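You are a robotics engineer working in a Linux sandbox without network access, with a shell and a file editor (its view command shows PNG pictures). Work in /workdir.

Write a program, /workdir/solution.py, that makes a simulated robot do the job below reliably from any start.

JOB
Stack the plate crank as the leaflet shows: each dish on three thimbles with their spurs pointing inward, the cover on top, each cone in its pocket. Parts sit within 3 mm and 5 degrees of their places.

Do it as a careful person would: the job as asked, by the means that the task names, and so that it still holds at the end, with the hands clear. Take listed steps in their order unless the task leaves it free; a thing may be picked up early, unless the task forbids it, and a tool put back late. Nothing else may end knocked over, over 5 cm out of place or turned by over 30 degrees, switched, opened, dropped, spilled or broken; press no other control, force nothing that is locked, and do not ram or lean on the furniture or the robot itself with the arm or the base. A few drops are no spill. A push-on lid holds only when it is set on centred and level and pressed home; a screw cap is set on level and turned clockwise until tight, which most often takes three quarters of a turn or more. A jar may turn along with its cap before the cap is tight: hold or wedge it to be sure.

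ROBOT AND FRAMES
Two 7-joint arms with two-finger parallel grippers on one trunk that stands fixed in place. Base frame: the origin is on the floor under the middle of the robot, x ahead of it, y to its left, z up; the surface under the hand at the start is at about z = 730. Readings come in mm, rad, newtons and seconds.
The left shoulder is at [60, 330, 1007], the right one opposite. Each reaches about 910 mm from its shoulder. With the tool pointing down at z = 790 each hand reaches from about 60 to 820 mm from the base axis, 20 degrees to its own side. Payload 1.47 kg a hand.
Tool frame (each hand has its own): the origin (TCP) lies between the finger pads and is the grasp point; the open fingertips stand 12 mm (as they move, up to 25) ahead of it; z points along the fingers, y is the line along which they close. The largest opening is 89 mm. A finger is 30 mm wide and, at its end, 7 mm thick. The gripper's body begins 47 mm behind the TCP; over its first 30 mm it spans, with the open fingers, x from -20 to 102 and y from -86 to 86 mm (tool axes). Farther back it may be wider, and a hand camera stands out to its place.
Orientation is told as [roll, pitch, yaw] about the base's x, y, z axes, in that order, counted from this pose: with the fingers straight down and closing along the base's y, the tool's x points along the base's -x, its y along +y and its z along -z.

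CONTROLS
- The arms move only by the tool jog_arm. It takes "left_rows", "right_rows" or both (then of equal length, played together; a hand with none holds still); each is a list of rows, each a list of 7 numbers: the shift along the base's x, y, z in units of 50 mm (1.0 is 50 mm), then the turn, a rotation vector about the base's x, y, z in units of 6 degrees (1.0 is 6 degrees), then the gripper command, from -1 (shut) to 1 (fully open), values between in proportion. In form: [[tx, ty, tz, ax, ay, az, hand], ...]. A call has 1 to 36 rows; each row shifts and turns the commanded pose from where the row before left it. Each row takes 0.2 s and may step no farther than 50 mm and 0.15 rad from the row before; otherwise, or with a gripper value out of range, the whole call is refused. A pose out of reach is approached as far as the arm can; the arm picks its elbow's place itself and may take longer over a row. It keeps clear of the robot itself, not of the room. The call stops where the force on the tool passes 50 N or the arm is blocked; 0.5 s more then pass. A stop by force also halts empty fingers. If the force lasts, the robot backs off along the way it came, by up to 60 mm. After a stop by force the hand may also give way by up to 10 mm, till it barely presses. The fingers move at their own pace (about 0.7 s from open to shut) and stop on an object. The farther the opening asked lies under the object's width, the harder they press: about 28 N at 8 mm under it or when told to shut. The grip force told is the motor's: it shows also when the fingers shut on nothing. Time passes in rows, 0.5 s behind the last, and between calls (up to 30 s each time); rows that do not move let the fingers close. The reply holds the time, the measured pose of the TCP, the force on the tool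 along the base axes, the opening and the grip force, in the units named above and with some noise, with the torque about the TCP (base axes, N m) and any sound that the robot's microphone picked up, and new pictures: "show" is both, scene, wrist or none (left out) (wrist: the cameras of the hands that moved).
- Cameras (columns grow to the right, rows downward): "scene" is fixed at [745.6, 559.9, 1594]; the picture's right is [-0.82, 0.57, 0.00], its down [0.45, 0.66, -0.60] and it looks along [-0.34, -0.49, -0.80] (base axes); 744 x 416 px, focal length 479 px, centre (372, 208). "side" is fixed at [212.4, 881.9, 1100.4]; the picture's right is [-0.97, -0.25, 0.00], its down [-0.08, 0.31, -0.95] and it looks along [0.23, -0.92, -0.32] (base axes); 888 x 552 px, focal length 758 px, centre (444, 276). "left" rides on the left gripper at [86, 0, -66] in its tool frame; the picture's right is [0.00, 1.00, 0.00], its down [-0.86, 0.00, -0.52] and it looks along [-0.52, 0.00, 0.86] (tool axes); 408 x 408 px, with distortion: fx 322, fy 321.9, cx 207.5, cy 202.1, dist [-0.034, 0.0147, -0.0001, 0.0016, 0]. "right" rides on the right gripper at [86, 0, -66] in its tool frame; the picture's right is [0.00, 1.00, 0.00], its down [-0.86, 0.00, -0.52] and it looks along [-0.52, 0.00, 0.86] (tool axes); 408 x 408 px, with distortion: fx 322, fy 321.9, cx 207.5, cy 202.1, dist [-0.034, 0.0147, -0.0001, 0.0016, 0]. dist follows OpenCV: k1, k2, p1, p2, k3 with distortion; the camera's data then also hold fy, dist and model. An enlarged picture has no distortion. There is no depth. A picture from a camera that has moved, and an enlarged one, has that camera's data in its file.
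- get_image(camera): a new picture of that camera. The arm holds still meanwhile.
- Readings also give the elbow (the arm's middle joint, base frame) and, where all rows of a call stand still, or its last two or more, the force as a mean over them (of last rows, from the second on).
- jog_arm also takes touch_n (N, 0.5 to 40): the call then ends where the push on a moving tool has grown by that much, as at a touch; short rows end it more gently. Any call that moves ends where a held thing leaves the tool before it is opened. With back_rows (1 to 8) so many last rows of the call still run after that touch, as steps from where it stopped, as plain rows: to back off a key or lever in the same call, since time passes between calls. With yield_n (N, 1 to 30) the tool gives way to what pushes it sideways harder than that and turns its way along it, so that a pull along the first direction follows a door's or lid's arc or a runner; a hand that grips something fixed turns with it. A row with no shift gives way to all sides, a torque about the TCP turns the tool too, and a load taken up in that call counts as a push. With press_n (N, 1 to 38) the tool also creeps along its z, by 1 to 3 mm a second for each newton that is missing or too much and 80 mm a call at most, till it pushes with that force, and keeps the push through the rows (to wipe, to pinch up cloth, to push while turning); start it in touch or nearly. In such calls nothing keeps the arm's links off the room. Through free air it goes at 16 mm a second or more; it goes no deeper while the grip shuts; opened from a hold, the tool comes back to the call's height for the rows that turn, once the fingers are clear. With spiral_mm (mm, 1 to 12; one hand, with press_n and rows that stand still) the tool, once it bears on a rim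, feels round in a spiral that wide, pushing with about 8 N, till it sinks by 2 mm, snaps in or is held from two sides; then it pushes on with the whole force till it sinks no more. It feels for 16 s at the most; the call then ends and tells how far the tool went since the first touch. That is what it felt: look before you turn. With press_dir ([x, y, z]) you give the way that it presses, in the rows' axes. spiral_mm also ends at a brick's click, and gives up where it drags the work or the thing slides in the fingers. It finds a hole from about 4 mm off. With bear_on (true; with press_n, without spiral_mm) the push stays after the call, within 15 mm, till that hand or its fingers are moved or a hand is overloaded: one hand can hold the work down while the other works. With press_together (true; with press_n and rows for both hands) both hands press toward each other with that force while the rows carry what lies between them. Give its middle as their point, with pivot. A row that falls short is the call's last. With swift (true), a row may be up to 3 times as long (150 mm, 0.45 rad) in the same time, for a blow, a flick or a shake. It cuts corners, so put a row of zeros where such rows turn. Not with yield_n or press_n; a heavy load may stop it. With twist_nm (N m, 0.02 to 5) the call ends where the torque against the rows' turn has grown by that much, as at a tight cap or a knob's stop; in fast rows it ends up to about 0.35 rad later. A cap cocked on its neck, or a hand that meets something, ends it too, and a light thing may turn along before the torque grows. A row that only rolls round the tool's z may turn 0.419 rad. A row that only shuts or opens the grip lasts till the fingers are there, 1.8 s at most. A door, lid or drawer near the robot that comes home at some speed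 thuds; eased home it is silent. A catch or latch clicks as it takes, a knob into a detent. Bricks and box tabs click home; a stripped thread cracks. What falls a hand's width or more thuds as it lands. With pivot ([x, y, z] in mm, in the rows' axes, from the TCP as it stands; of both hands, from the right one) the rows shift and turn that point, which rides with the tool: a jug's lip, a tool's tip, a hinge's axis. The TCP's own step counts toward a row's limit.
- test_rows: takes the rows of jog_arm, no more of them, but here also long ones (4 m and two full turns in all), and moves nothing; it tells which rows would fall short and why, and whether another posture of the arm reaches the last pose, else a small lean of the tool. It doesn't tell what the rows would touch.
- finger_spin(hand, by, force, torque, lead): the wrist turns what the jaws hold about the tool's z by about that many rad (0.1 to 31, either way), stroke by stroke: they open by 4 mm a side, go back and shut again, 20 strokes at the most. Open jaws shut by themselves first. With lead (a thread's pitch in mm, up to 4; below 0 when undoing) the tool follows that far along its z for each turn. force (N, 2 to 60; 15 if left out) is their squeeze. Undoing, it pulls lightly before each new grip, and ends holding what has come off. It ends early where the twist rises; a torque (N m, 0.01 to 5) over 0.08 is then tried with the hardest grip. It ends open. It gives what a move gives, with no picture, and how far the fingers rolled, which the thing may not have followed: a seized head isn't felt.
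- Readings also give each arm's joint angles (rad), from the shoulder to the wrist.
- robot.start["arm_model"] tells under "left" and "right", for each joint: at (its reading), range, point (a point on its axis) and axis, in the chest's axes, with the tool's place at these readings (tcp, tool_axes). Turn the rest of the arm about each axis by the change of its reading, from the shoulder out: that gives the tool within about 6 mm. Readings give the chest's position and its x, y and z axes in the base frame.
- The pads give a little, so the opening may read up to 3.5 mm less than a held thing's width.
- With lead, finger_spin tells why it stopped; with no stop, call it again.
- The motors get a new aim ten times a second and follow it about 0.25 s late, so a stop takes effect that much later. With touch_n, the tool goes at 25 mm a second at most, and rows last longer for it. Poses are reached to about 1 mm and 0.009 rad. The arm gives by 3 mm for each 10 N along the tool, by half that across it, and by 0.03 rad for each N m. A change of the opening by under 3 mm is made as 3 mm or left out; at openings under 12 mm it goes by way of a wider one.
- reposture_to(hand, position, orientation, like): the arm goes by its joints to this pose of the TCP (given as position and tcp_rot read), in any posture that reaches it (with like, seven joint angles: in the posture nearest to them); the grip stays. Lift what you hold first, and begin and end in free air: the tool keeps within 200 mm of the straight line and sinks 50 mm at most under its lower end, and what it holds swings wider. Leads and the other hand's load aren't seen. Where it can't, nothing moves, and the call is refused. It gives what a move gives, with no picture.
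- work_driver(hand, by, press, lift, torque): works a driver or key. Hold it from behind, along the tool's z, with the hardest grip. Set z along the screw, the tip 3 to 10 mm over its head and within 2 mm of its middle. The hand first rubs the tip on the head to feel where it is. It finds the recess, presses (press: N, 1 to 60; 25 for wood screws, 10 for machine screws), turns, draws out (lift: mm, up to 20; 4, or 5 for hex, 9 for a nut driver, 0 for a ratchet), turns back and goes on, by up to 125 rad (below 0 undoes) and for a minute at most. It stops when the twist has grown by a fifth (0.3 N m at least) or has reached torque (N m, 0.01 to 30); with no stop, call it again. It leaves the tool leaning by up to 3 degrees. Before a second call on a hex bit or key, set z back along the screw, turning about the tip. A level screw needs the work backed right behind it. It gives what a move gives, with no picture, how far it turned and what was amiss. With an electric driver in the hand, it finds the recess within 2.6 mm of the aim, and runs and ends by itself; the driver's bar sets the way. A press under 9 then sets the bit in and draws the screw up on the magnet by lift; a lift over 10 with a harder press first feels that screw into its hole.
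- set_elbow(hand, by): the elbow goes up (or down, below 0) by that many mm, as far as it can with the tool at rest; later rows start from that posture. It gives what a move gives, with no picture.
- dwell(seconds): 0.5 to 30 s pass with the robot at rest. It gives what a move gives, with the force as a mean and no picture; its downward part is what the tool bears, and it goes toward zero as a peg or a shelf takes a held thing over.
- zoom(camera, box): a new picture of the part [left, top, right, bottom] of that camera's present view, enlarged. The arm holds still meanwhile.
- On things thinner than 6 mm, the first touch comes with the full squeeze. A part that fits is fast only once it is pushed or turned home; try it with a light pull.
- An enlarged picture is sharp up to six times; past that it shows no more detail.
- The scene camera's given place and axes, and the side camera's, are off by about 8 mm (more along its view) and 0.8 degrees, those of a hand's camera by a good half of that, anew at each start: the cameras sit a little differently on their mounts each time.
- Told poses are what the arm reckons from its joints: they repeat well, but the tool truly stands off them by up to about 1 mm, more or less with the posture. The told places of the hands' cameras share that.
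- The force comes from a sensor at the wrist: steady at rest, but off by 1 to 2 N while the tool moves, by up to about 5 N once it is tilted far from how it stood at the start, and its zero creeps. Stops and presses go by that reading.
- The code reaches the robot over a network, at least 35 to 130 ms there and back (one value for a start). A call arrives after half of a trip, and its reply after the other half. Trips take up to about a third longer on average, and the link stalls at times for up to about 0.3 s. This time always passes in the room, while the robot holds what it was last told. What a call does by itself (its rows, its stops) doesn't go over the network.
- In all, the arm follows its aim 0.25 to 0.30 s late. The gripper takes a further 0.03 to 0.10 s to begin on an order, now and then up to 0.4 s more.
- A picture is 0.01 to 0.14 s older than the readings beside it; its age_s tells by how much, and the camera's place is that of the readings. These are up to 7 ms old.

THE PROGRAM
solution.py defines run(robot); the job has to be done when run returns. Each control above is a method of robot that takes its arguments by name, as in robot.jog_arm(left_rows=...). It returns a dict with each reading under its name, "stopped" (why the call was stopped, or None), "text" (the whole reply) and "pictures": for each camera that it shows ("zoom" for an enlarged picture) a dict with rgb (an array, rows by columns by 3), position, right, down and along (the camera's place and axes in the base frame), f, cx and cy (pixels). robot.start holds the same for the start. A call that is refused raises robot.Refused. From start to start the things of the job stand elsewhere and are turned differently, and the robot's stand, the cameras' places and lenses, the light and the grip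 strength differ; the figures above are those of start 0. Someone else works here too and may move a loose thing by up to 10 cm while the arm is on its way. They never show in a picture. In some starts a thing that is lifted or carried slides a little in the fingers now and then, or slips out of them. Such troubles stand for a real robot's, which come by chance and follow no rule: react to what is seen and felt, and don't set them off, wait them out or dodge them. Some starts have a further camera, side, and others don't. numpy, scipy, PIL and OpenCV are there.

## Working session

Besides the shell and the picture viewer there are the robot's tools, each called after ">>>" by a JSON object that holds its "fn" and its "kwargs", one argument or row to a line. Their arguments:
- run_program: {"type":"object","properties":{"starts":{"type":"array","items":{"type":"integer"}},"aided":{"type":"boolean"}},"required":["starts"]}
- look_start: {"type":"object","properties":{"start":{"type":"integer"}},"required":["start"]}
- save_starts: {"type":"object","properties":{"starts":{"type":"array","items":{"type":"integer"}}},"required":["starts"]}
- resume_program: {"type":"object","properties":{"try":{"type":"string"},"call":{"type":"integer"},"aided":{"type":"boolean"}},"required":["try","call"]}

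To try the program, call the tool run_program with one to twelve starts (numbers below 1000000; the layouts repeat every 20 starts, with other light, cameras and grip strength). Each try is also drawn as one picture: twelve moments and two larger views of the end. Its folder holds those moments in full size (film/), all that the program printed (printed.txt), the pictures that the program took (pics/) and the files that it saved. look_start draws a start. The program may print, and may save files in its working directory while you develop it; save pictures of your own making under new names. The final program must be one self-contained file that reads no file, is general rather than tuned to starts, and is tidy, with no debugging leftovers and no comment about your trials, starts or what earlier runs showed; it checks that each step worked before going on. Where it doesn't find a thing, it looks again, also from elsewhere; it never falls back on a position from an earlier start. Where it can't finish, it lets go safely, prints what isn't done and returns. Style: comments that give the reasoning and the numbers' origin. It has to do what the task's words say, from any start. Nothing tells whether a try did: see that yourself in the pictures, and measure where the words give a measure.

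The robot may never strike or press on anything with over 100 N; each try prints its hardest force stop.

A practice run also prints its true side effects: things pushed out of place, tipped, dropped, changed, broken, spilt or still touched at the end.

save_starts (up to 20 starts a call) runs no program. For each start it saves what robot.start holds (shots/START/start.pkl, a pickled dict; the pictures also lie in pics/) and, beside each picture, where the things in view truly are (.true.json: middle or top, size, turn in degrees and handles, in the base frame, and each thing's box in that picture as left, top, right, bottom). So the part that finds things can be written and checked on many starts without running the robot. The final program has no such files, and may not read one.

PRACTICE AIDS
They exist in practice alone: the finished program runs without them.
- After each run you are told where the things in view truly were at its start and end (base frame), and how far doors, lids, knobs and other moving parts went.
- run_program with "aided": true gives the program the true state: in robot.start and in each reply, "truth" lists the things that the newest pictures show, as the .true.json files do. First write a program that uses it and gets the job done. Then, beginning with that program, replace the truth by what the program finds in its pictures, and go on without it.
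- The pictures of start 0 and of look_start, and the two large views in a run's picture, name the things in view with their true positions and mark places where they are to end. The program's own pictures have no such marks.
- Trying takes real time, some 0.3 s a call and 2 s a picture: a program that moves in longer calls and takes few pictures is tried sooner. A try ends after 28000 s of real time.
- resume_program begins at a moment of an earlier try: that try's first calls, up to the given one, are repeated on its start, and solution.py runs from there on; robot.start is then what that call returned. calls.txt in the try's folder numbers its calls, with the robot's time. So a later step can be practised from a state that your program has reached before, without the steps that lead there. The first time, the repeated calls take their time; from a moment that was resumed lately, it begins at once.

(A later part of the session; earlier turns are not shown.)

```bash
cd /workdir; for r in 107 102 103 104 105; do echo "=== $r"; grep -E "misfit|TRUTH|anew|purpose" runs/037_start$r/debug.txt | awk '/purpose/{c=14} c-->0' | cut -c1-250 | head -34; done
```

```text
=== 107
[141 237s] !! Trying again: blue dish dropped on purpose 130.
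[150 245s]   TRUTH mble(23,43,35)y0 dish(117,42,29)t5 mble(25,-43,35)y0 mble(-50,-0,35)y0 dish(179,16,8) dish(188,141,8)
[156 251s]   misfit v32 thimble q0.54 (491.3,-47.2,758.6) y-26.2 t0.5 d(-0.1,-0.3,0.0|-0.2,0.5,-0.2) n24
[156 251s]   misfit v32 thimble q0.58 (547.4,-130.8,759.0) y93.3 t0.7 d(-0.1,-0.6,0.4|-0.6,0.2,-0.7) n24
[156 251s]   misfit v32 thimble q0.60 (591.9,-40.1,758.5) y-146.0 t0.5 d(0.3,-0.3,-0.2|-0.4,-0.3,0.0) n24
[156 251s]   TRUTH mble(23,43,35)y0 dish(117,42,29)t5 mble(25,-43,35)y0 mble(-50,-0,35)y0 dish(179,16,8) dish(188,141,8)
[178 292s]   misfit v36 thimble q0.53 (491.5,-46.9,758.5) y-26.6 t0.1 d(0.1,-0.2,-0.2|-0.1,-0.1,-0.6) n24
[178 292s]   misfit v36 thimble q0.58 (547.4,-130.8,759.0) y93.2 t0.7 d(-0.1,-0.8,0.3|-0.8,0.2,-0.8) n24
[178 292s]   misfit v36 thimble q0.60 (591.9,-39.7,758.3) y-145.5 t0.2 d(0.3,-0.1,-0.4|0.1,-0.2,0.5) n24
[178 292s]   TRUTH mble(23,43,35)y0 dish(322,120,8) mble(25,-43,35)y0 mble(-50,-0,35)y0 dish(179,16,8) dish(188,141,8)
[196 322s]   misfit v41 blue dish q0.83 (543.9,-73.7,767.1) y-146.0 t0.1 d(0.2,-0.8,-0.4|0.0,0.1,0.0) n1
[196 322s]   TRUTH mble(23,43,35)y0 dish(-2,0,33) mble(25,-43,35)y0 mble(-50,-0,35)y0 dish(179,16,8) dish(188,141,8)
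[213 350s]   misfit v44 thimble q0.57 (492.7,-46.9,788.9) y-26.4 t0.2 d(0.2,0.3,-0.5|-0.2,0.0,-0.2) n1
[213 350s]   TRUTH mble(23,42,35)y0 dish(-2,-1,33) mble(24,42,65)y0 mble(25,-43,35)y0 mble(-50,-0,35)y0 dish(179,16,8) dish(188,141,8)
[261 414s] !! Trying again: green dish dropped on purpose 9.
[270 422s]   TRUTH mble(25,43,35)y7 mble(29,-42,66)y-25 mble(-24,1,49)t110y-1 dish(-4,0,33) mble(27,42,65)y17 mble(26,-43,35)y-3 mble(-50,-0,35)y1 dish(6,-0,57)t28 dish(188,141,8)
[276 428s]   misfit v55 blue dish q0.44 (543.4,-75.5,767.1) y-145.9 t2.1 d(-0.2,-3.3,0.1|2.1,-0.4,-0.0) n1
[276 428s]   misfit v55 thimble q0.44 (490.6,-45.9,787.7) y-80.7 t0.3 d(-0.8,0.9,-0.3|0.4,0.1,-54.8) n24
[276 428s]   misfit v55 thimble q0.30 (547.5,-131.0,788.0) y38.8 t0.2 d(-0.2,-1.0,-0.0|0.2,-0.2,-55.3) n24
[276 428s]   misfit v55 thimble q0.45 (592.4,-38.6,787.6) y-97.9 t1.2 d(0.8,1.1,-0.3|1.2,-0.3,48.0) n24
[276 428s] !! The blue dish has to be set anew.
[276 428s] !! The thimble has to be set anew.
[276 428s] !! The thimble has to be set anew.
[276 428s] !! The thimble has to be set anew.
[276 428s]   TRUTH mble(25,43,35)y7 mble(29,-42,66)y-25 mble(-24,1,49)t110y-1 dish(-4,0,33) mble(27,42,65)y17 mble(26,-43,35)y-3 mble(-50,-0,35)y1 dish(6,-0,57)t28 dish(188,141,8)
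[304 489s]   misfit v61 thimble q0.42 (547.7,-130.2,758.4) y94.1 t0.3 d(0.2,-0.2,-0.0|-0.3,0.1,0.0) n24
[304 489s]   TRUTH mble(25,43,35)y7 mble(30,-42,65)y-30 dish(-4,0,33) mble(27,42,65)y18 mble(26,-43,35)y-3 mble(-50,-0,35)y1 dish(-102,149,8) dish(188,141,8)
[326 529s]   misfit v65 thimble q0.49 (547.7,-130.4,758.4) y94.0 t0.3 d(0.2,-0.3,-0.2|-0.2,0.1,-0.1) n24
=== 102
[160 258s] !! Trying again: blue dish dropped on purpose 25.
[169 266s]   TRUTH mble(-11,41,25)t90y-36 mble(-45,-5,36)t19y-10 mble(25,-43,36)y0 dish(-1,-32,45)t31 dish(-33,-190,8) dish(92,-190,8)
[175 272s]   misfit v39 thimble q0.11 (402.8,-233.3,758.7) y94.5 t1.8 d(0.3,2.1,-0.0|-1.3,1.3,34.7) n24
[175 272s]   misfit v39 thimble q0.23 (487.7,-182.8,758.0) y176.4 t1.1 d(-1.9,2.7,-0.7|0.5,-1.0,-3.4) n24
[175 272s]   misfit v39 thimble q0.20 (402.5,-134.5,758.2) y-90.6 t0.6 d(-0.3,0.5,-0.6|0.2,-0.5,-30.4) n24
[175 272s] !! The thimble has to be set anew.
[175 272s] !! The thimble has to be set anew.
[175 272s] !! The thimble has to be set anew.
[175 272s]   TRUTH mble(-11,41,25)t90y-36 mble(-45,-5,36)t19y-10 mble(25,-43,36)y0 dish(-1,-32,45)t31 dish(-33,-190,8) dish(92,-190,8)
[196 309s]   TRUTH mble(-11,40,25)t90y-36 mble(-50,-0,35)y3 mble(25,-43,35)y-1 dish(-114,152,8) dish(-33,-190,8) dish(92,-190,8)
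[222 356s]   TRUTH mble(-50,-0,35)y3 mble(25,-43,35)y-1 dish(-114,152,8) dish(-33,-190,8) dish(92,-190,8)
[246 396s]   TRUTH mble(25,-43,35)y-1 dish(-114,152,8) dish(-33,-190,8) dish(92,-190,8)
[267 427s]   TRUTH dish(-114,152,8) dish(-33,-190,8) dish(92,-190,8)
[284 455s]   misfit v61 thimble q0.72 (402.1,-235.4,758.0) y59.4 t0.3 d(0.1,-0.3,0.4|-0.3,0.1,-0.5) n1
[413 634s] !! Trying again: green dish dropped on purpose 138.
[423 643s]   TRUTH mble(-49,-0,35)y1 mble(24,43,35)y-2 dish(-2,4,33) mble(-49,-0,65)y0 mble(24,-42,35)y1 mble(25,44,65)y-1 dish(-50,-76,18)t13 mble(24,-43,65)y1 dish(92,-190,8)
[430 650s]   misfit v85 blue dish q0.76 (433.8,-189.2,767.9) y-60.2 t2.0 d(2.3,-4.1,0.2|0.4,-2.0,-0.0) n1
[430 650s]   misfit v85 thimble q0.50 (401.8,-235.6,788.9) y58.3 t1.3 d(-0.5,-0.3,0.2|1.1,-0.6,-1.6) n24
[430 650s]   misfit v85 thimble q0.59 (489.0,-185.5,789.4) y-179.9 t0.6 d(-0.5,-0.1,0.7|-0.4,0.5,0.2) n24
[430 650s]   misfit v85 thimble q0.51 (402.9,-135.4,788.8) y-59.6 t1.8 d(0.3,-0.5,0.1|-1.5,-0.9,0.6) n24
[430 650s] !! The blue dish has to be set anew.
[430 650s] !! The thimble has to be set anew.
[430 650s] !! The thimble has to be set anew.
[430 650s] !! The thimble has to be set anew.
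[430 650s]   TRUTH mble(-49,-0,35)y1 mble(24,43,35)y-2 dish(-2,4,33) mble(-49,-0,65)y0 mble(24,-42,35)y1 mble(25,44,65)y-1 dish(-50,-76,18)t13 mble(24,-43,65)y1 dish(92,-190,8)
[454 698s]   misfit v89 thimble q0.56 (489.3,-185.6,758.9) y179.8 t1.0 d(0.1,-0.2,0.4|-0.5,-0.9,0.0) n24
[454 698s]   TRUTH mble(-49,-0,35)y1 mble(24,43,35)y-2 dish(-2,4,33) mble(24,-42,35)y1 mble(25,44,65)y-1 dish(-50,-76,18)t13 mble(24,-43,65)y1 dish(92,-190,8)
[477 736s]   misfit v93 thimble q0.54 (402.2,-236.0,758.1) y59.8 t1.1 d(0.1,-0.5,-0.3|-0.4,-1.0,-0.0) n24
[726 1146s] !! Trying again: pink dish dropped on purpose 15.
[737 1157s]   TRUTH mble(25,42,66)t3y1 mble(25,43,35)y-3 mble(25,40,95)t6y8 dish(0,-0,33) mble(-50,-0,35)y0 mble(25,-43,35)y-1 mble(-50,-0,65)y-1 dish(-3,-1,63) mble(-35,3,79)t115y-48 mble(27,-42,95)y-19 mble(-5,-107,9)t90y8 dish(3,-0,86)t24 mble(25,
[744 1169s]   misfit v141 green dish q0.43 (434.7,-184.6,797.4) y179.9 t3.7 d(3.4,0.8,-0.1|-1.2,-3.5,-0.0) n1
[744 1169s]   misfit v141 thimble q0.41 (402.1,-234.4,819.5) y-0.9 t3.5 d(-0.0,1.1,1.0|-3.5,-0.8,-60.6) n24
[744 1169s]   misfit v141 thimble q0.34 (490.2,-185.4,818.6) y14.3 t0.6 d(0.9,0.2,0.1|0.7,-0.6,-165.6) n24
[744 1169s]   misfit v141 thimble q0.41 (402.6,-134.7,818.3) y-129.6 t0.7 d(0.1,0.4,-0.2|0.4,-0.7,-69.4) n24
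=== 103
[143 237s] !! Trying again: blue dish dropped on purpose 22.
[153 249s]   TRUTH mble(-50,0,36)y2 mble(24,43,36)t3y1 dish(-4,-14,30)t8 mble(49,-29,25)t99y-31 dish(-156,47,8) dish(-142,-77,8)
[159 255s]   misfit v32 thimble q0.56 (502.7,-125.1,759.4) y143.0 t1.8 d(0.2,-0.0,0.5|-0.1,-1.8,0.7) n24
[159 255s]   misfit v32 thimble q0.43 (464.5,-31.4,759.0) y-175.6 t0.9 d(0.2,0.8,0.1|0.2,1.0,-77.9) n24
[159 255s]   misfit v32 thimble q0.18 (404.9,-109.0,758.7) y-32.2 t1.2 d(2.0,2.6,-0.2|-1.1,0.5,-54.5) n24
[159 255s] !! The thimble has to be set anew.
[159 255s] !! The thimble has to be set anew.
[159 255s]   TRUTH mble(-50,0,36)y2 mble(24,43,36)t3y1 dish(-4,-14,30)t8 mble(49,-29,25)t99y-31 dish(-156,47,8) dish(-142,-77,8)
[183 303s]   misfit v36 thimble q0.58 (503.1,-125.1,759.2) y143.0 t0.8 d(0.3,-0.1,0.5|0.7,0.3,0.8) n24
[183 303s]   TRUTH mble(-50,0,35)y4 mble(24,44,35)y1 dish(-76,143,8) mble(48,-29,25)t98y-31 dish(-156,47,8) dish(-142,-77,8)
[204 338s]   misfit v40 thimble q0.58 (503.4,-125.4,758.7) y142.8 t1.1 d(0.3,-0.2,0.2|1.0,0.3,0.6) n24
[204 338s]   TRUTH mble(24,43,35)y1 dish(-76,143,8) mble(48,-29,25)t98y-31 dish(-156,47,8) dish(-142,-77,8)
[211 355s]   TRUTH mble(24,43,35)y1 dish(-76,143,8) mble(48,-29,25)t98y-31 dish(-156,47,8) dish(-142,-77,8)
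[218 365s]   misfit v46 thimble q0.60 (503.1,-125.6,759.2) y142.5 t1.1 d(0.2,-0.2,0.3|1.0,0.3,0.4) n24
=== 104
[138 231s] !! Trying again: blue dish dropped on purpose 146.
[148 241s]   TRUTH mble(-49,0,35)y0 mble(25,42,35)y0 dish(-126,34,19)t15 mble(25,-43,35)y1 dish(-148,141,8) dish(-192,20,8)
[154 248s]   misfit v32 thimble q0.59 (548.7,-90.2,758.3) y171.7 t0.7 d(0.4,0.0,-0.0|0.3,-0.7,0.4) n24
[154 248s]   misfit v32 thimble q0.54 (470.2,-27.4,758.1) y-68.7 t0.6 d(0.2,-0.1,-0.2|0.6,0.1,0.0) n24
[154 248s]   misfit v32 thimble q0.51 (454.3,-126.8,758.3) y51.5 t0.3 d(-0.3,-0.1,-0.0|0.0,0.3,0.3) n24
[154 248s]   TRUTH mble(-49,0,35)y0 mble(25,42,35)y0 dish(-126,34,19)t15 mble(25,-43,35)y1 dish(-148,141,8) dish(-192,20,8)
[176 284s]   misfit v36 thimble q0.59 (548.7,-90.4,757.9) y171.7 t0.6 d(0.4,0.1,-0.1|0.3,-0.6,0.5) n24
[176 284s]   misfit v36 thimble q0.55 (470.3,-27.4,757.8) y-69.1 t0.7 d(0.3,0.2,-0.2|0.7,-0.2,-0.3) n24
[176 284s]   misfit v36 thimble q0.51 (454.3,-127.0,757.9) y51.6 t0.3 d(-0.3,-0.1,-0.2|0.2,0.3,0.4) n24
[176 284s]   TRUTH mble(-49,0,35)y0 mble(25,42,35)y0 dish(-314,78,8) mble(25,-43,35)y1 dish(-148,141,8) dish(-192,20,8)
[194 315s]   misfit v41 blue dish q0.87 (491.5,-82.1,766.8) y51.4 t0.4 d(0.2,-0.7,-0.3|-0.0,-0.4,-0.0) n1
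[194 315s]   TRUTH mble(-49,0,35)y0 mble(25,42,35)y0 dish(1,-1,33) mble(25,-43,35)y1 dish(-148,141,8) dish(-192,20,8)
[214 350s]   misfit v44 thimble q0.72 (548.8,-90.7,788.4) y170.6 t0.1 d(0.8,-0.0,0.5|0.1,-0.0,-0.5) n1
[214 350s]   TRUTH mble(-49,0,35)y0 mble(25,42,35)y0 mble(26,43,65)y0 dish(1,-1,33) mble(25,-43,35)y1 dish(-148,141,8) dish(-192,20,8)
[263 419s] !! Trying again: green dish dropped on purpose 11.
[273 428s]   TRUTH mble(-49,-1,35)y1 mble(25,42,35)y1 mble(28,42,65)y23 dish(-3,-0,33) mble(29,-43,65)y-22 mble(27,-42,35)y-11 mble(-24,-6,48)t108y-8 dish(7,0,56)t27 dish(-192,20,8)
[279 433s]   misfit v55 blue dish q0.40 (490.0,-78.9,767.3) y51.1 t0.9 d(-0.7,2.9,0.3|0.0,-0.9,-0.0) n1
[279 433s]   misfit v55 thimble q0.46 (549.3,-91.6,787.9) y113.6 t1.6 d(1.3,-0.8,-0.1|-0.9,-1.4,-57.4) n24
[279 433s]   misfit v55 thimble q0.34 (469.7,-27.5,788.0) y80.4 t1.2 d(-0.2,0.3,-0.1|0.2,-1.6,149.3) n24
[279 433s]   misfit v55 thimble q0.39 (454.2,-127.6,787.8) y109.5 t0.6 d(-0.1,-0.7,-0.2|0.1,-0.7,58.4) n24
[279 433s] !! The blue dish has to be set anew.
[279 433s] !! The thimble has to be set anew.
[279 433s] !! The thimble has to be set anew.
[279 433s] !! The thimble has to be set anew.
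[279 433s]   TRUTH mble(-49,-1,35)y1 mble(25,42,35)y1 mble(28,42,65)y23 dish(-3,-0,33) mble(29,-43,65)y-22 mble(27,-42,35)y-11 mble(-24,-6,48)t108y-8 dish(7,0,56)t27 dish(-192,20,8)
[292 460s]   misfit v59 thimble q0.20 (454.7,-126.9,758.2) y50.7 t0.5 d(0.1,-0.2,0.0|0.0,-0.5,-0.3) n24
[292 460s] !! The thimble has to be set anew.
[292 460s]   TRUTH mble(-49,-1,35)y1 mble(25,42,35)y1 mble(28,42,66)y24 dish(-3,-0,33) mble(29,-43,65)y-23 mble(27,-42,35)y-11 mble(-24,-5,47)t106y-7 dish(8,-0,56)t27 dish(-192,20,8)
[584 928s] !! Trying again: pink dish dropped on purpose 112.
[593 936s]   TRUTH mble(-47,0,36)t9y2 mble(25,42,35)y2 mble(25,-42,35)y0 dish(1,0,33) mble(23,41,66)t9y1 mble(-42,-28,34)t90y19 mble(-16,6,56)t102y24 dish(2,-0,58)t20 mble(25,-41,66)t6y-5 mble(24,-37,95)t6y-6 dish(-86,-19,36)t44 mble(16,43,95)t9y-36
[599 947s]   misfit v114 green dish q0.40 (491.1,-82.2,795.1) y51.1 t2.5 d(0.6,-0.8,-1.8|-1.9,-1.7,0.0) n1
[599 947s]   misfit v114 thimble q0.28 (544.8,-87.9,817.4) y137.0 t0.7 d(-3.0,2.5,-0.5|-0.7,0.1,-34.1) n24
[599 947s]   misfit v114 thimble q0.19 (471.2,-29.4,818.3) y-138.4 t0.8 d(1.5,-2.1,0.3|-0.2,0.8,-69.5) n24
[599 947s]   misfit v114 thimble q0.53 (456.8,-124.3,818.4) y45.6 t4.4 d(2.7,2.2,0.4|-3.6,2.6,-5.5) n24
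=== 105
[139 232s] !! Trying again: blue dish dropped on purpose 5.
[149 242s]   TRUTH mble(15,41,40)t44y8 mble(25,-42,36)y2 mble(-49,2,36)t3y5 dish(-2,-4,32)t6 dish(-34,-189,8) dish(80,-183,8)
[156 249s]   misfit v32 thimble q0.10 (354.3,-133.0,758.2) y117.1 t0.5 d(2.1,2.1,-0.0|0.1,0.5,57.1) n24
[156 249s]   misfit v32 thimble q0.47 (439.2,-85.4,758.8) y105.4 t1.6 d(0.0,-0.4,0.5|1.1,-1.2,-74.5) n24
[156 249s]   misfit v32 thimble q0.46 (352.2,-34.6,758.2) y17.4 t1.5 d(-0.1,0.0,-0.1|0.6,-1.4,77.4) n24
[156 249s] !! The thimble has to be set anew.
[156 249s] !! The thimble has to be set anew.
[156 249s] !! The thimble has to be set anew.
[156 249s]   TRUTH mble(15,41,40)t44y8 mble(25,-42,36)y2 mble(-49,2,36)t3y5 dish(-2,-4,32)t6 dish(-34,-189,8) dish(80,-183,8)
[170 273s]   TRUTH mble(15,39,39)t41y8 mble(25,-43,36)y3 mble(-50,2,36)y5 dish(-3,-5,33)t3 dish(-34,-189,8) dish(80,-183,8)
[193 317s]   TRUTH mble(-1,50,25)t90y46 mble(25,-43,35)y3 mble(-49,2,35)y4 dish(55,-325,8) dish(-34,-189,8) dish(80,-183,8)
[220 362s]   TRUTH mble(-1,50,25)t90y46 mble(25,-43,35)y3 dish(55,-325,8) dish(-34,-189,8) dish(80,-183,8)
[253 421s]   TRUTH mble(25,-43,35)y3 dish(55,-325,8) dish(-34,-189,8) dish(80,-183,8)
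[278 458s]   TRUTH dish(55,-325,8) dish(-34,-189,8) dish(80,-183,8)
[423 691s] !! Trying again: green dish dropped on purpose 101.
[433 701s]   TRUTH mble(25,-43,35)y-2 mble(-49,1,35)y-1 mble(24,42,35)y-0 dish(-1,1,33) mble(25,42,65)y-0 mble(-50,1,65)y-0 mble(25,-43,65)y-2 dish(-23,-88,18)t14 dish(80,-183,8)
[440 708s]   misfit v81 blue dish q0.81 (381.9,-85.8,768.1) y-60.2 t1.3 d(0.7,-0.8,0.2|0.2,-1.2,-0.0) n1
[440 708s]   misfit v81 thimble q0.54 (351.8,-134.3,789.0) y60.0 t1.1 d(-0.2,0.9,0.1|1.0,-0.4,0.2) n24
[440 708s]   misfit v81 thimble q0.61 (438.4,-85.0,789.6) y179.9 t1.0 d(-0.8,0.2,0.6|-0.1,1.0,0.1) n24
[440 708s]   misfit v81 thimble q0.52 (351.7,-34.2,789.2) y-62.3 t1.1 d(-0.7,0.5,0.3|-0.9,-0.7,-2.1) n24
[440 708s]   TRUTH mble(25,-43,35)y-2 mble(-49,1,35)y-1 mble(24,42,35)y-0 dish(-1,1,33) mble(25,42,65)y-0 mble(-50,1,65)y-0 mble(25,-43,65)y-2 dish(-23,-88,18)t14 dish(80,-183,8)
[463 747s]   misfit v85 blue dish q0.81 (382.2,-86.0,766.8) y-60.1 t1.9 d(1.1,-1.0,-0.4|0.2,-1.8,0.0) n1
[463 747s]   misfit v85 thimble q0.54 (351.8,-134.7,787.9) y59.8 t0.9 d(-0.1,0.5,-0.3|0.7,-0.4,-0.1) n24
[463 747s]   misfit v85 thimble q0.62 (439.2,-85.3,788.3) y179.5 t0.3 d(0.1,-0.1,0.0|-0.2,0.4,-0.3) n24
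[463 747s]   misfit v85 thimble q0.48 (351.6,-34.3,788.0) y-61.9 t1.1 d(-0.6,0.4,-0.3|-1.0,-0.6,-1.7) n24
[463 747s]   TRUTH mble(25,-43,35)y-2 mble(-49,1,35)y-1 mble(24,42,35)y-0 dish(-1,1,33) mble(25,42,65)y-0 mble(-50,1,65)y-0 mble(25,-43,65)y-2 dish(-44,176,8) dish(80,-183,8)
[482 776s]   TRUTH mble(25,-43,35)y-2 mble(-49,1,35)y-1 mble(24,42,35)y-0 dish(-1,1,33) mble(25,42,65)y-0 mble(-50,1,65)y-0 mble(25,-43,65)y-2 dish(-43,176,8) dish(80,-183,8)
[490 788s]   misfit v92 blue dish q0.80 (382.6,-85.7,767.2) y-60.1 t1.8 d(1.0,-0.9,-0.3|0.4,-1.7,-0.0) n1
[578 926s] !! Trying again: pink dish dropped on purpose 102.
[588 936s]   TRUTH mble(25,-42,36)t3y-1 mble(-49,1,35)y-0 mble(25,42,35)y-0 dish(-1,1,33) mble(25,42,65)y-0 mble(-50,1,65)y1 mble(23,-39,65)t10y-3 dish(-3,5,63) mble(-49,1,95)y1 mble(68,19,30)t90y-51 dish(-109,-152,8) mble(24,42,95)y-0
[595 943s]   misfit v111 green dish q0.83 (384.9,-89.5,796.5) y-60.2 t2.2 d(3.6,-4.8,-0.9|-1.1,-2.0,-0.0) n1
[595 943s]   misfit v111 thimble q0.56 (352.8,-134.6,818.2) y59.8 t0.9 d(0.5,0.3,-0.1|-0.3,-0.9,-0.0) n24
[595 943s]   misfit v111 thimble q0.57 (439.5,-85.1,818.3) y-179.6 t0.3 d(0.1,-0.2,0.0|0.3,-0.1,0.5) n24
[595 943s]   misfit v111 thimble q0.11 (352.0,-31.7,818.7) y-61.6 t0.6 d(-0.5,2.7,0.3|-0.3,0.5,-1.5) n24
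```

```bash
cd /workdir; ls; wc -l src/*.py; cat build.sh; ls runs | tail -20
```

```text
build.sh
dev
mont.py
pics
runs
shots
solution.py
src
start0
tr.py
   33 src/00_head.py
  186 src/10_geometry.py
  157 src/20_models.py
  320 src/30_vision.py
  210 src/40_hand.py
  206 src/50_bench.py
  145 src/60_grasps.py
  596 src/70_job.py
 1853 total
#!/bin/bash
cd /workdir; if [ "$1" = final ]; then cat src/*.py > solution.py; else cat src/*.py dev/debug.py $1 > solution.py; fi
python3 -c "import solution" && (python3 -m pyflakes solution.py 2>/dev/null | head -5; wc -l solution.py)
035_start102
035_start103
035_start104
035_start105
035_start106
035_start107
035_start108
035_start109
036_start101
036_start102
036_start103
036_start104
036_start105
036_start107
037_start101
037_start102
037_start103
037_start104
037_start105
037_start107
```

```bash
cd /workdir; cat src/00_head.py src/10_geometry.py src/20_models.py
```

```text
"""Stacks the plate crank in the order of its leaflet: four tiers of three thimbles and a dish,
then the cover, then the three cones.

First each hand sweeps its side of the table with its own camera, and ties that camera and its
fingertips to the crank's base. Things are found by matching the edges of solid models with the
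edges in the pictures. Then each step goes like this:

1. Choose a hand and a grasp that have room both where the part lies and where it goes. If there
   is none, or the part has fallen over, first stand it in a free spot.
2. Measure the part again from close by, as someone may have moved it, and pick it up.
3. Above its place, measure the part in the fingers and the stack in one picture. The errors of
   arm and camera are then the same for both, and drop out.
4. Lower it till it rests, let go, and check in another picture that it sits within the limits.

A step that fails is tried again, by preference with another grasp. At the end, the finished crank
is looked over once more.

Lengths are in mm and angles in degrees, except in rotation vectors. Poses are 4 x 4 matrices in
the robot's frame unless another is named; "the base" always means the crank's base plate.
"""

import collections
import functools
import itertools

import cv2
import numpy as np
from numpy.linalg import inv, norm
from scipy.fft import fft2, ifft2
from scipy.spatial import ConvexHull
from scipy.spatial.transform import Rotation


# ----------------------------------------------------------------------------------------------
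# Poses and solid shapes
# ----------------------------------------------------------------------------------------------

def pose(at=(0, 0, 0), turn=np.eye(3)):
    T = np.eye(4)
    T[:3, :3], T[:3, 3] = turn, at
    return T


def turn_by(vector):
    return cv2.Rodrigues(np.asarray(vector, float))[0]


def nudged(T, step):
    """T shifted by step[:3] and turned about its own origin by step[3:], both in the outer axes."""
    return pose(T[:3, 3] + step[:3], turn_by(step[3:]) @ T[:3, :3])


def step_between(a, b):
    """The step that nudges pose a into pose b."""
    return np.r_[b[:3, 3] - a[:3, 3], turn_of(b[:3, :3] @ a[:3, :3].T)]


def lifted(T, mm):
    return pose((0, 0, mm)) @ T


def turn_of(matrix):
    return Rotation.from_matrix(matrix[:3, :3]).as_rotvec()


def about(axis, degrees):
    return turn_by(np.eye(3)['xyz'.index(axis)] * np.radians(degrees))


def flat(x=0.0, y=0.0, z=0.0, yaw=0.0):
    """A level pose."""
    return pose((x, y, z), about('z', yaw))


def moved(T, points):
    return np.asarray(points, float) @ T[:3, :3].T + T[:3, 3]


def heading(vector):
    return np.degrees(np.arctan2(vector[1], vector[0]))


def yaw_of(T):
    return heading(T[:2, 0])


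def tilt_of(T):
    return np.degrees(np.arccos(np.clip(T[2, 2], -1, 1)))


def wrap(degrees, period=360):
    return (degrees + period / 2) % period - period / 2


def apart(a, b):
    """Distance between two poses as seen from above."""
    return norm(a[:2, 3] - b[:2, 3])


def doubt(across, height, tilt, yaw):
    """How far a pose may be off along and about the x, y and z axes, from mm and degrees."""
    return np.r_[across, across, height, np.radians([tilt, tilt, yaw])]


def alike(a, b, limits):
    """Whether two poses differ by less than these limits (see doubt)."""
    return bool(np.all(np.abs(step_between(a, b)) < limits))


def ring(radius, z, x=0.0, y=0.0):
    """Corners of a circle, enough of them to keep the chords within 0.05 mm of it."""
    angle = np.linspace(0, 2 * np.pi, 72 if radius > 20 else 36 if radius > 6 else 24, endpoint=False)
    return np.c_[x + radius * np.cos(angle), y + radius * np.sin(angle), np.full(len(angle), z)]


def lathe(profile, x=0.0, y=0.0):
    """A convex solid of revolution from (radius, z) pairs."""
    unit = ring(profile[0][0], 0) / profile[0][0]
    return np.vstack([unit * r + (x, y, z) for r, z in profile])


def mirrored(half, z):
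    """A polygon at height z from its (x, y) corners on one side of the x axis."""
    return np.array([(x, y, z) for x, y in half] + [(x, -y, z) for x, y in half[::-1]], float)


def block(xs, ys, zs):
    return np.array(list(itertools.product(xs, ys, zs)), float)


FAR = 25.0      # a wider gap changes no decision, so it isn't worked out


class Shape:
    """A rigid body: convex solids, plus rims (polygons drawn on a face, such as a hole's mouth).

    It keeps sample points every `step` mm along all edges, to be matched with pictures, and the
    solids' planes, to tell what it hides and how near things come to it. A `hollow` is a shape
    that is cut out of it, where other things have room.
    """

    def __init__(self, solids, rims=(), step=2.0, hollow=None):
        self.hollow = hollow
        edges, planes = [], []
        for corners in solids:
            hull = ConvexHull(corners)
            planes.append(np.unique(hull.equations.round(4), axis=0))
            for face, others in enumerate(hull.neighbors):
                for k, other in enumerate(others):
                    n1, n2 = hull.equations[[face, other], :3]
                    if other > face and n1 @ n2 < 0.9998:
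                        # Facets that meet at under 1 degree are one face; at under 20, a round one.
                        edges.append((*corners[np.delete(hull.simplices[face], k)], n1, n2, n1 @ n2 > 0.94))
        for corners, normal in rims:
            edges += [(a, b, normal, normal, False) for a, b in zip(corners, np.roll(corners, 1, axis=0))]
        rows = []
        for a, b, n1, n2, smooth in edges:
            length = norm(b - a)
            count = max(1, round(length / step))
            rows += [(*(a + (b - a) * (i + 0.5) / count), *((b - a) / length), *n1, *n2, smooth, length / count)
                     for i in range(count)]
        self.planes = np.vstack(planes)
        self.first = np.cumsum([0] + [len(p) for p in planes[:-1]])
        self.corners = np.vstack(solids)
        self.middle = (self.corners.min(0) + self.corners.max(0)) / 2
        self.half = self.corners.max(0) - self.middle
        self.radius = norm(self.corners - self.middle, axis=1).max()
        # Where two solids join flush, the seam is no edge: 0.1 mm past it the face just goes on.
        rows = np.array(rows)
        points, n1, n2 = rows[:, :3], 0.1 * rows[:, 6:9], 0.1 * rows[:, 9:12]
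        seam = ((np.minimum(self.depths(points + n1 - n2), self.depths(points + n2 - n1)) < -0.05)
                & (self.depths(points + n1 + n2) > 0))
        rows = rows[~seam]
        self.points, self.tangents, self.n1, self.n2 = np.split(rows[:, :12], 4, axis=1)
        self.smooth, self.lengths = rows[:, 12] > 0, rows[:, 13]

    def depths(self, points):
        """How far each point lies outside the body (a lower bound; below 0 inside it)."""
        outside = np.maximum.reduceat(points @ self.planes[:, :3].T + self.planes[:, 3], self.first, 1).min(1)
        return np.maximum(outside, -self.hollow.depths(points)) if self.hollow else outside

    def hides(self, points, eye):
        """Which of the points the body hides from the eye (all in the body's frame)."""
        hidden = np.zeros(len(points), bool)
        rays = eye - points
        nearest = np.clip(np.sum((self.middle - points) * rays, 1) / np.sum(rays * rays, 1), 0, 1)
        near = norm(points + nearest[:, None] * rays - self.middle, axis=1) < self.radius
        if near.any():
            # The solids are shrunk by 0.1 mm so that no edge is hidden by its own faces.
            start = points[near] @ self.planes[:, :3].T + self.planes[:, 3] + 0.1
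            end = self.planes[:, :3] @ eye + self.planes[:, 3] + 0.1
            # A ray is inside a convex solid from the last plane it enters to the first it leaves.
            cross = start / (start - end + 1e-9)
            enter = np.where(start > 0, np.where(end > 0, 2.0, cross), 0.0)
            leave = np.where((start <= 0) & (end > 0), cross, 1.0)
            hidden[near] = (np.maximum.reduceat(enter, self.first, 1)
                            < np.minimum.reduceat(leave, self.first, 1)).any(1)
        return hidden

    def seen_from(self, eye):
        """Indices of the edge samples that show from the eye: creases, and round faces' outlines."""
        rays = eye - self.points
        front1, front2 = np.sum(rays * self.n1, 1) > 0, np.sum(rays * self.n2, 1) > 0
        shown = np.flatnonzero(np.where(self.smooth, front1 != front2, front1 | front2))
        return shown[~self.hides(self.points[shown], eye)]

    def gap(self, points):
        """The least distance of the points from the body."""
        near = points[(np.abs(points - self.middle) < self.half + FAR).all(1)]
        return min(FAR, self.depths(near).min()) if len(near) else FAR


def gap_between(a, at_a, b, at_b):
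    """Two convex solids that overlap have an edge of one inside the other: try both ways."""
    if norm(moved(at_a, a.middle) - moved(at_b, b.middle)) > a.radius + b.radius + FAR:
        return FAR
    a_in_b = inv(at_b) @ at_a
    return min(b.gap(moved(a_in_b, a.points)), a.gap(moved(inv(a_in_b), b.points)))


# ----------------------------------------------------------------------------------------------
# The kit and the hand. Sizes are measured in close pictures of them; each part's origin is on
# its underside. Small chamfers are left out, as the edge that shows is their outer one.
# ----------------------------------------------------------------------------------------------

UP = np.array([0.0, 0.0, 1.0])
TABLE_Z, BOARD_Z = 730.0, 742.0     # the parts lie on a 12 mm board on the table
PLATE_TOP = 16.0                    # of the base: the first thimbles and the cones stand here
TIER = 30.0                         # a thimble's height without its peg
SPUR_TOP = 9.0                      # a dish rests this high above its thimbles' undersides
FLOORS = {'base': PLATE_TOP, 'dish': 4.5}       # on which a small part may land
# In the base's frame, whose origin is under the stack's middle and whose +x points to the rack:
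COLUMNS = [about('z', a) @ (58.0, 0, 0) for a in (60, 180, 300)]
POCKETS = [(85.0, y, 0.0) for y in (-44, 0, 44)]


def base_shape():
    """A six-sided plate with three pegs for the thimbles, and a rack with three pockets."""
    outline = [(108.2, 80), (31, 90), (-79, 30)]
    solids = [np.vstack([mirrored(outline, 0), mirrored(outline, 14.4)])]
    solids += [lathe([(5.4, PLATE_TOP), (5.4, 21.1), (4.1, 25)], x, y) for x, y, _ in COLUMNS]
    # The rack: a bar before and behind the pockets, and the walls between them.
    heights = (PLATE_TOP, 21.7)
    solids += [block(xs, (-66.2, 66.2), heights) for xs in ((67.8, 76.6), (93.3, 102.2))]
    front = [-66.2] + [y + side * 11.5 for _, y, _ in POCKETS for side in (-1, 1)] + [66.2]
    back = [-66.2] + [y + side * 6.3 for _, y, _ in POCKETS for side in (-1, 1)] + [66.2]
    solids += [np.vstack([block([93.3], front[k:k + 2], heights), block([76.6], back[k:k + 2], heights)])
               for k in (0, 2, 4, 6)]
    return Shape(solids, step=3)


def sockets(points):
    """Room for a peg at each of these points."""
    return Shape([lathe([(6.3, -10), (6.3, 10)], x, y) for x, y, _ in points], step=60)


def thimble_shape():
    """A drum with a socket below, a peg on top and a spur that points along +x."""
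    spur = np.vstack([block([9.6], (-5.5, 5.5), (0.2, SPUR_TOP)), block([29], (-3.05, 3.05), (6, SPUR_TOP))])
    return Shape([lathe([(11, 0), (11, 29)]), lathe([(5.6, TIER), (5.6, 35.5), (4, 39)]), spur],
                 hollow=sockets([(0, 0, 0)]))


def dish_shape():
    """Round, with a 5 mm wall."""
    inside = Shape([lathe([(36, FLOORS['dish']), (40, 8.5), (40, 60)])], step=60)
    return Shape([lathe([(41.3, 0), (45, 3.7), (45, 16.5)])], [(ring(40.1, 16.5), UP)], step=4, hollow=inside)


def cover_shape():
    """A knob, and three arms that end in eyes for the top thimbles' pegs."""
    solids = [lathe([(13.5, 0), (12, 25)])]
    for x, y, _ in COLUMNS:
        arm = moved(flat(yaw=heading((x, y))), block((8, 48), (-8, 8), (0, 7.2)))
        solids += [lathe([(13, 0), (13, 8)], x, y), arm]
    return Shape(solids, [(ring(6.3, 8, x, y), UP) for x, y, _ in COLUMNS], step=3, hollow=sockets(COLUMNS))


def cone_shape():
    """A trapezoid foot, its wide side toward +x, under a leaning three-sided spire."""
    foot = [(8, 11), (-8, 6)]
    spire = [(-6.3, 0, 15.5), (5.6, 7.05, 15.5), (5.6, -7.05, 15.5), (-1.7, 5.65, 57), (1.5, 7.7, 57), (1.5, 3.6, 57)]
    return Shape([np.vstack([mirrored(foot, 0), mirrored(foot, 15.5)]), np.array(spire)])


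def leaflet_shape():
    """An A3 sheet on a stand, leaning back at 60 degrees; the origin is under its lower edge."""
    sheet = moved(pose((0, 0, 6), about('y', -60)), block((0, 297), (-210, 210), [0]))
    return Shape([np.vstack([sheet, sheet * (1, 1, 0)])], step=8)


def fingertips(opening):
    """How far the tips stand ahead of the TCP: the fingers swing back from 25 to 12 mm as they open."""
    return np.interp(opening, (24, 40, 65, 89), (25, 24.3, 20.5, 12))


def finger_solids(opening):
    """Each finger's pad, the rib behind it, and its inner and outer link, in the tool frame."""
    inner, tip, knuckle = opening / 2, fingertips(opening), 54 + 0.37 * opening
    root, bend = tip - 44, np.interp(opening, (0, 31, 89), (-39, -44, -66))
    one = [block((-15.5, 15.5), (inner, inner + 6.5), (root, tip)),
           block((-9, 9), (inner + 6.5, inner + 13), (root, tip - 10)),
           np.vstack([block((-14, 14), (inner + 1, inner + 13), [root]), block((-14, 14), (15, 42), [-47])]),
           np.vstack([block((-6.5, 6.5), [inner + 13], [root + 2]), block((-6.5, 6.5), [knuckle], (bend, bend - 8)),
                      block((-6.5, 6.5), [45], (-47, bend - 28))])]
    return one + [corners * (1, -1, 1) for corners in one]


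@functools.lru_cache(None)
def hand_shape(opening):
    """The gripper in its tool frame: fingers, body, wrist, camera with its stay, and a box opposite."""
    return Shape(finger_solids(opening) + [
        np.vstack([block((-22, 22), (-51, 51), [-47]), block((-37, 37), (-47, 47), [-150])]),
        block((-55, 55), (-55, 55), (-300, -150)),
        np.vstack([block((74, 108), (-16, 16), (-100, -60)), block([36], (-16, 16), (-128, -116))]),
        block((-56, -32), (-17, 17), (-118, -78))], step=4)


SHAPES = {'base': base_shape(), 'thimble': thimble_shape(), 'dish': dish_shape(), 'cover': cover_shape(),
          'cone': cone_shape(), 'leaflet': leaflet_shape(),
          'table': Shape([block((100, 1000), (-900, 900), (-30, 0))], step=500),
          'board': Shape([block((-170, 170), (-440, 440), (0, BOARD_Z - TABLE_Z))], step=5)}


def on_its_side(kind, azimuth):
    """A part that has fallen over toward this side of itself: its axis along +x, its middle over the origin."""
    down = about('z', azimuth)[:, 0]
    turn = np.array([UP, np.cross(UP, down), -down])
    return pose((-SHAPES[kind].middle[2], 0, (SHAPES[kind].corners @ down).max()), turn)


# The ways in which a part can rest on a flat top; the angles follow from the sizes above. A thimble
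# rolls till its spur touches, and a cone lies on any of the four sides of its foot.
UPRIGHT = np.eye(4)
RESTS = {'dish': [UPRIGHT], 'cover': [UPRIGHT],
         'thimble': [UPRIGHT] + [on_its_side('thimble', azimuth) for azimuth in (73.8, -73.8)],
         'cone': [UPRIGHT] + [on_its_side('cone', azimuth) for azimuth in (0, 180, 107.4, -107.4)]}


class Thing:
    """A part or a piece of furniture, and where it is believed to be."""

    def __init__(self, kind, at, colour=None):
        self.kind, self.shape, self.pose, self.colour = kind, SHAPES[kind], at, colour
        self.sure = True                # that it is there at all

    def __str__(self):
        return f'{self.colour} {self.kind}' if self.colour else self.kind

    def at(self, elsewhere):
        """A copy in another pose."""
        return Thing(self.kind, elsewhere, self.colour)

    @property
    def middle(self):
        return moved(self.pose, self.shape.middle)

    @property
    def corners(self):
        return moved(self.pose, self.shape.corners)

    @property
    def rest(self):
        """The way of resting that is nearest to its pose."""
        return max(RESTS[self.kind], key=lambda rest: rest[2, :3] @ self.pose[2, :3])

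    @property
    def spot(self):
        """Where it rests; level, unless it leans on something."""
        return self.pose @ inv(self.rest)

    @property
    def raised(self):
        """Whether it rests on another part; the lowest such place, a dish's floor, is 4.5 mm high."""
        return self.spot[2, 3] > BOARD_Z + 3
```

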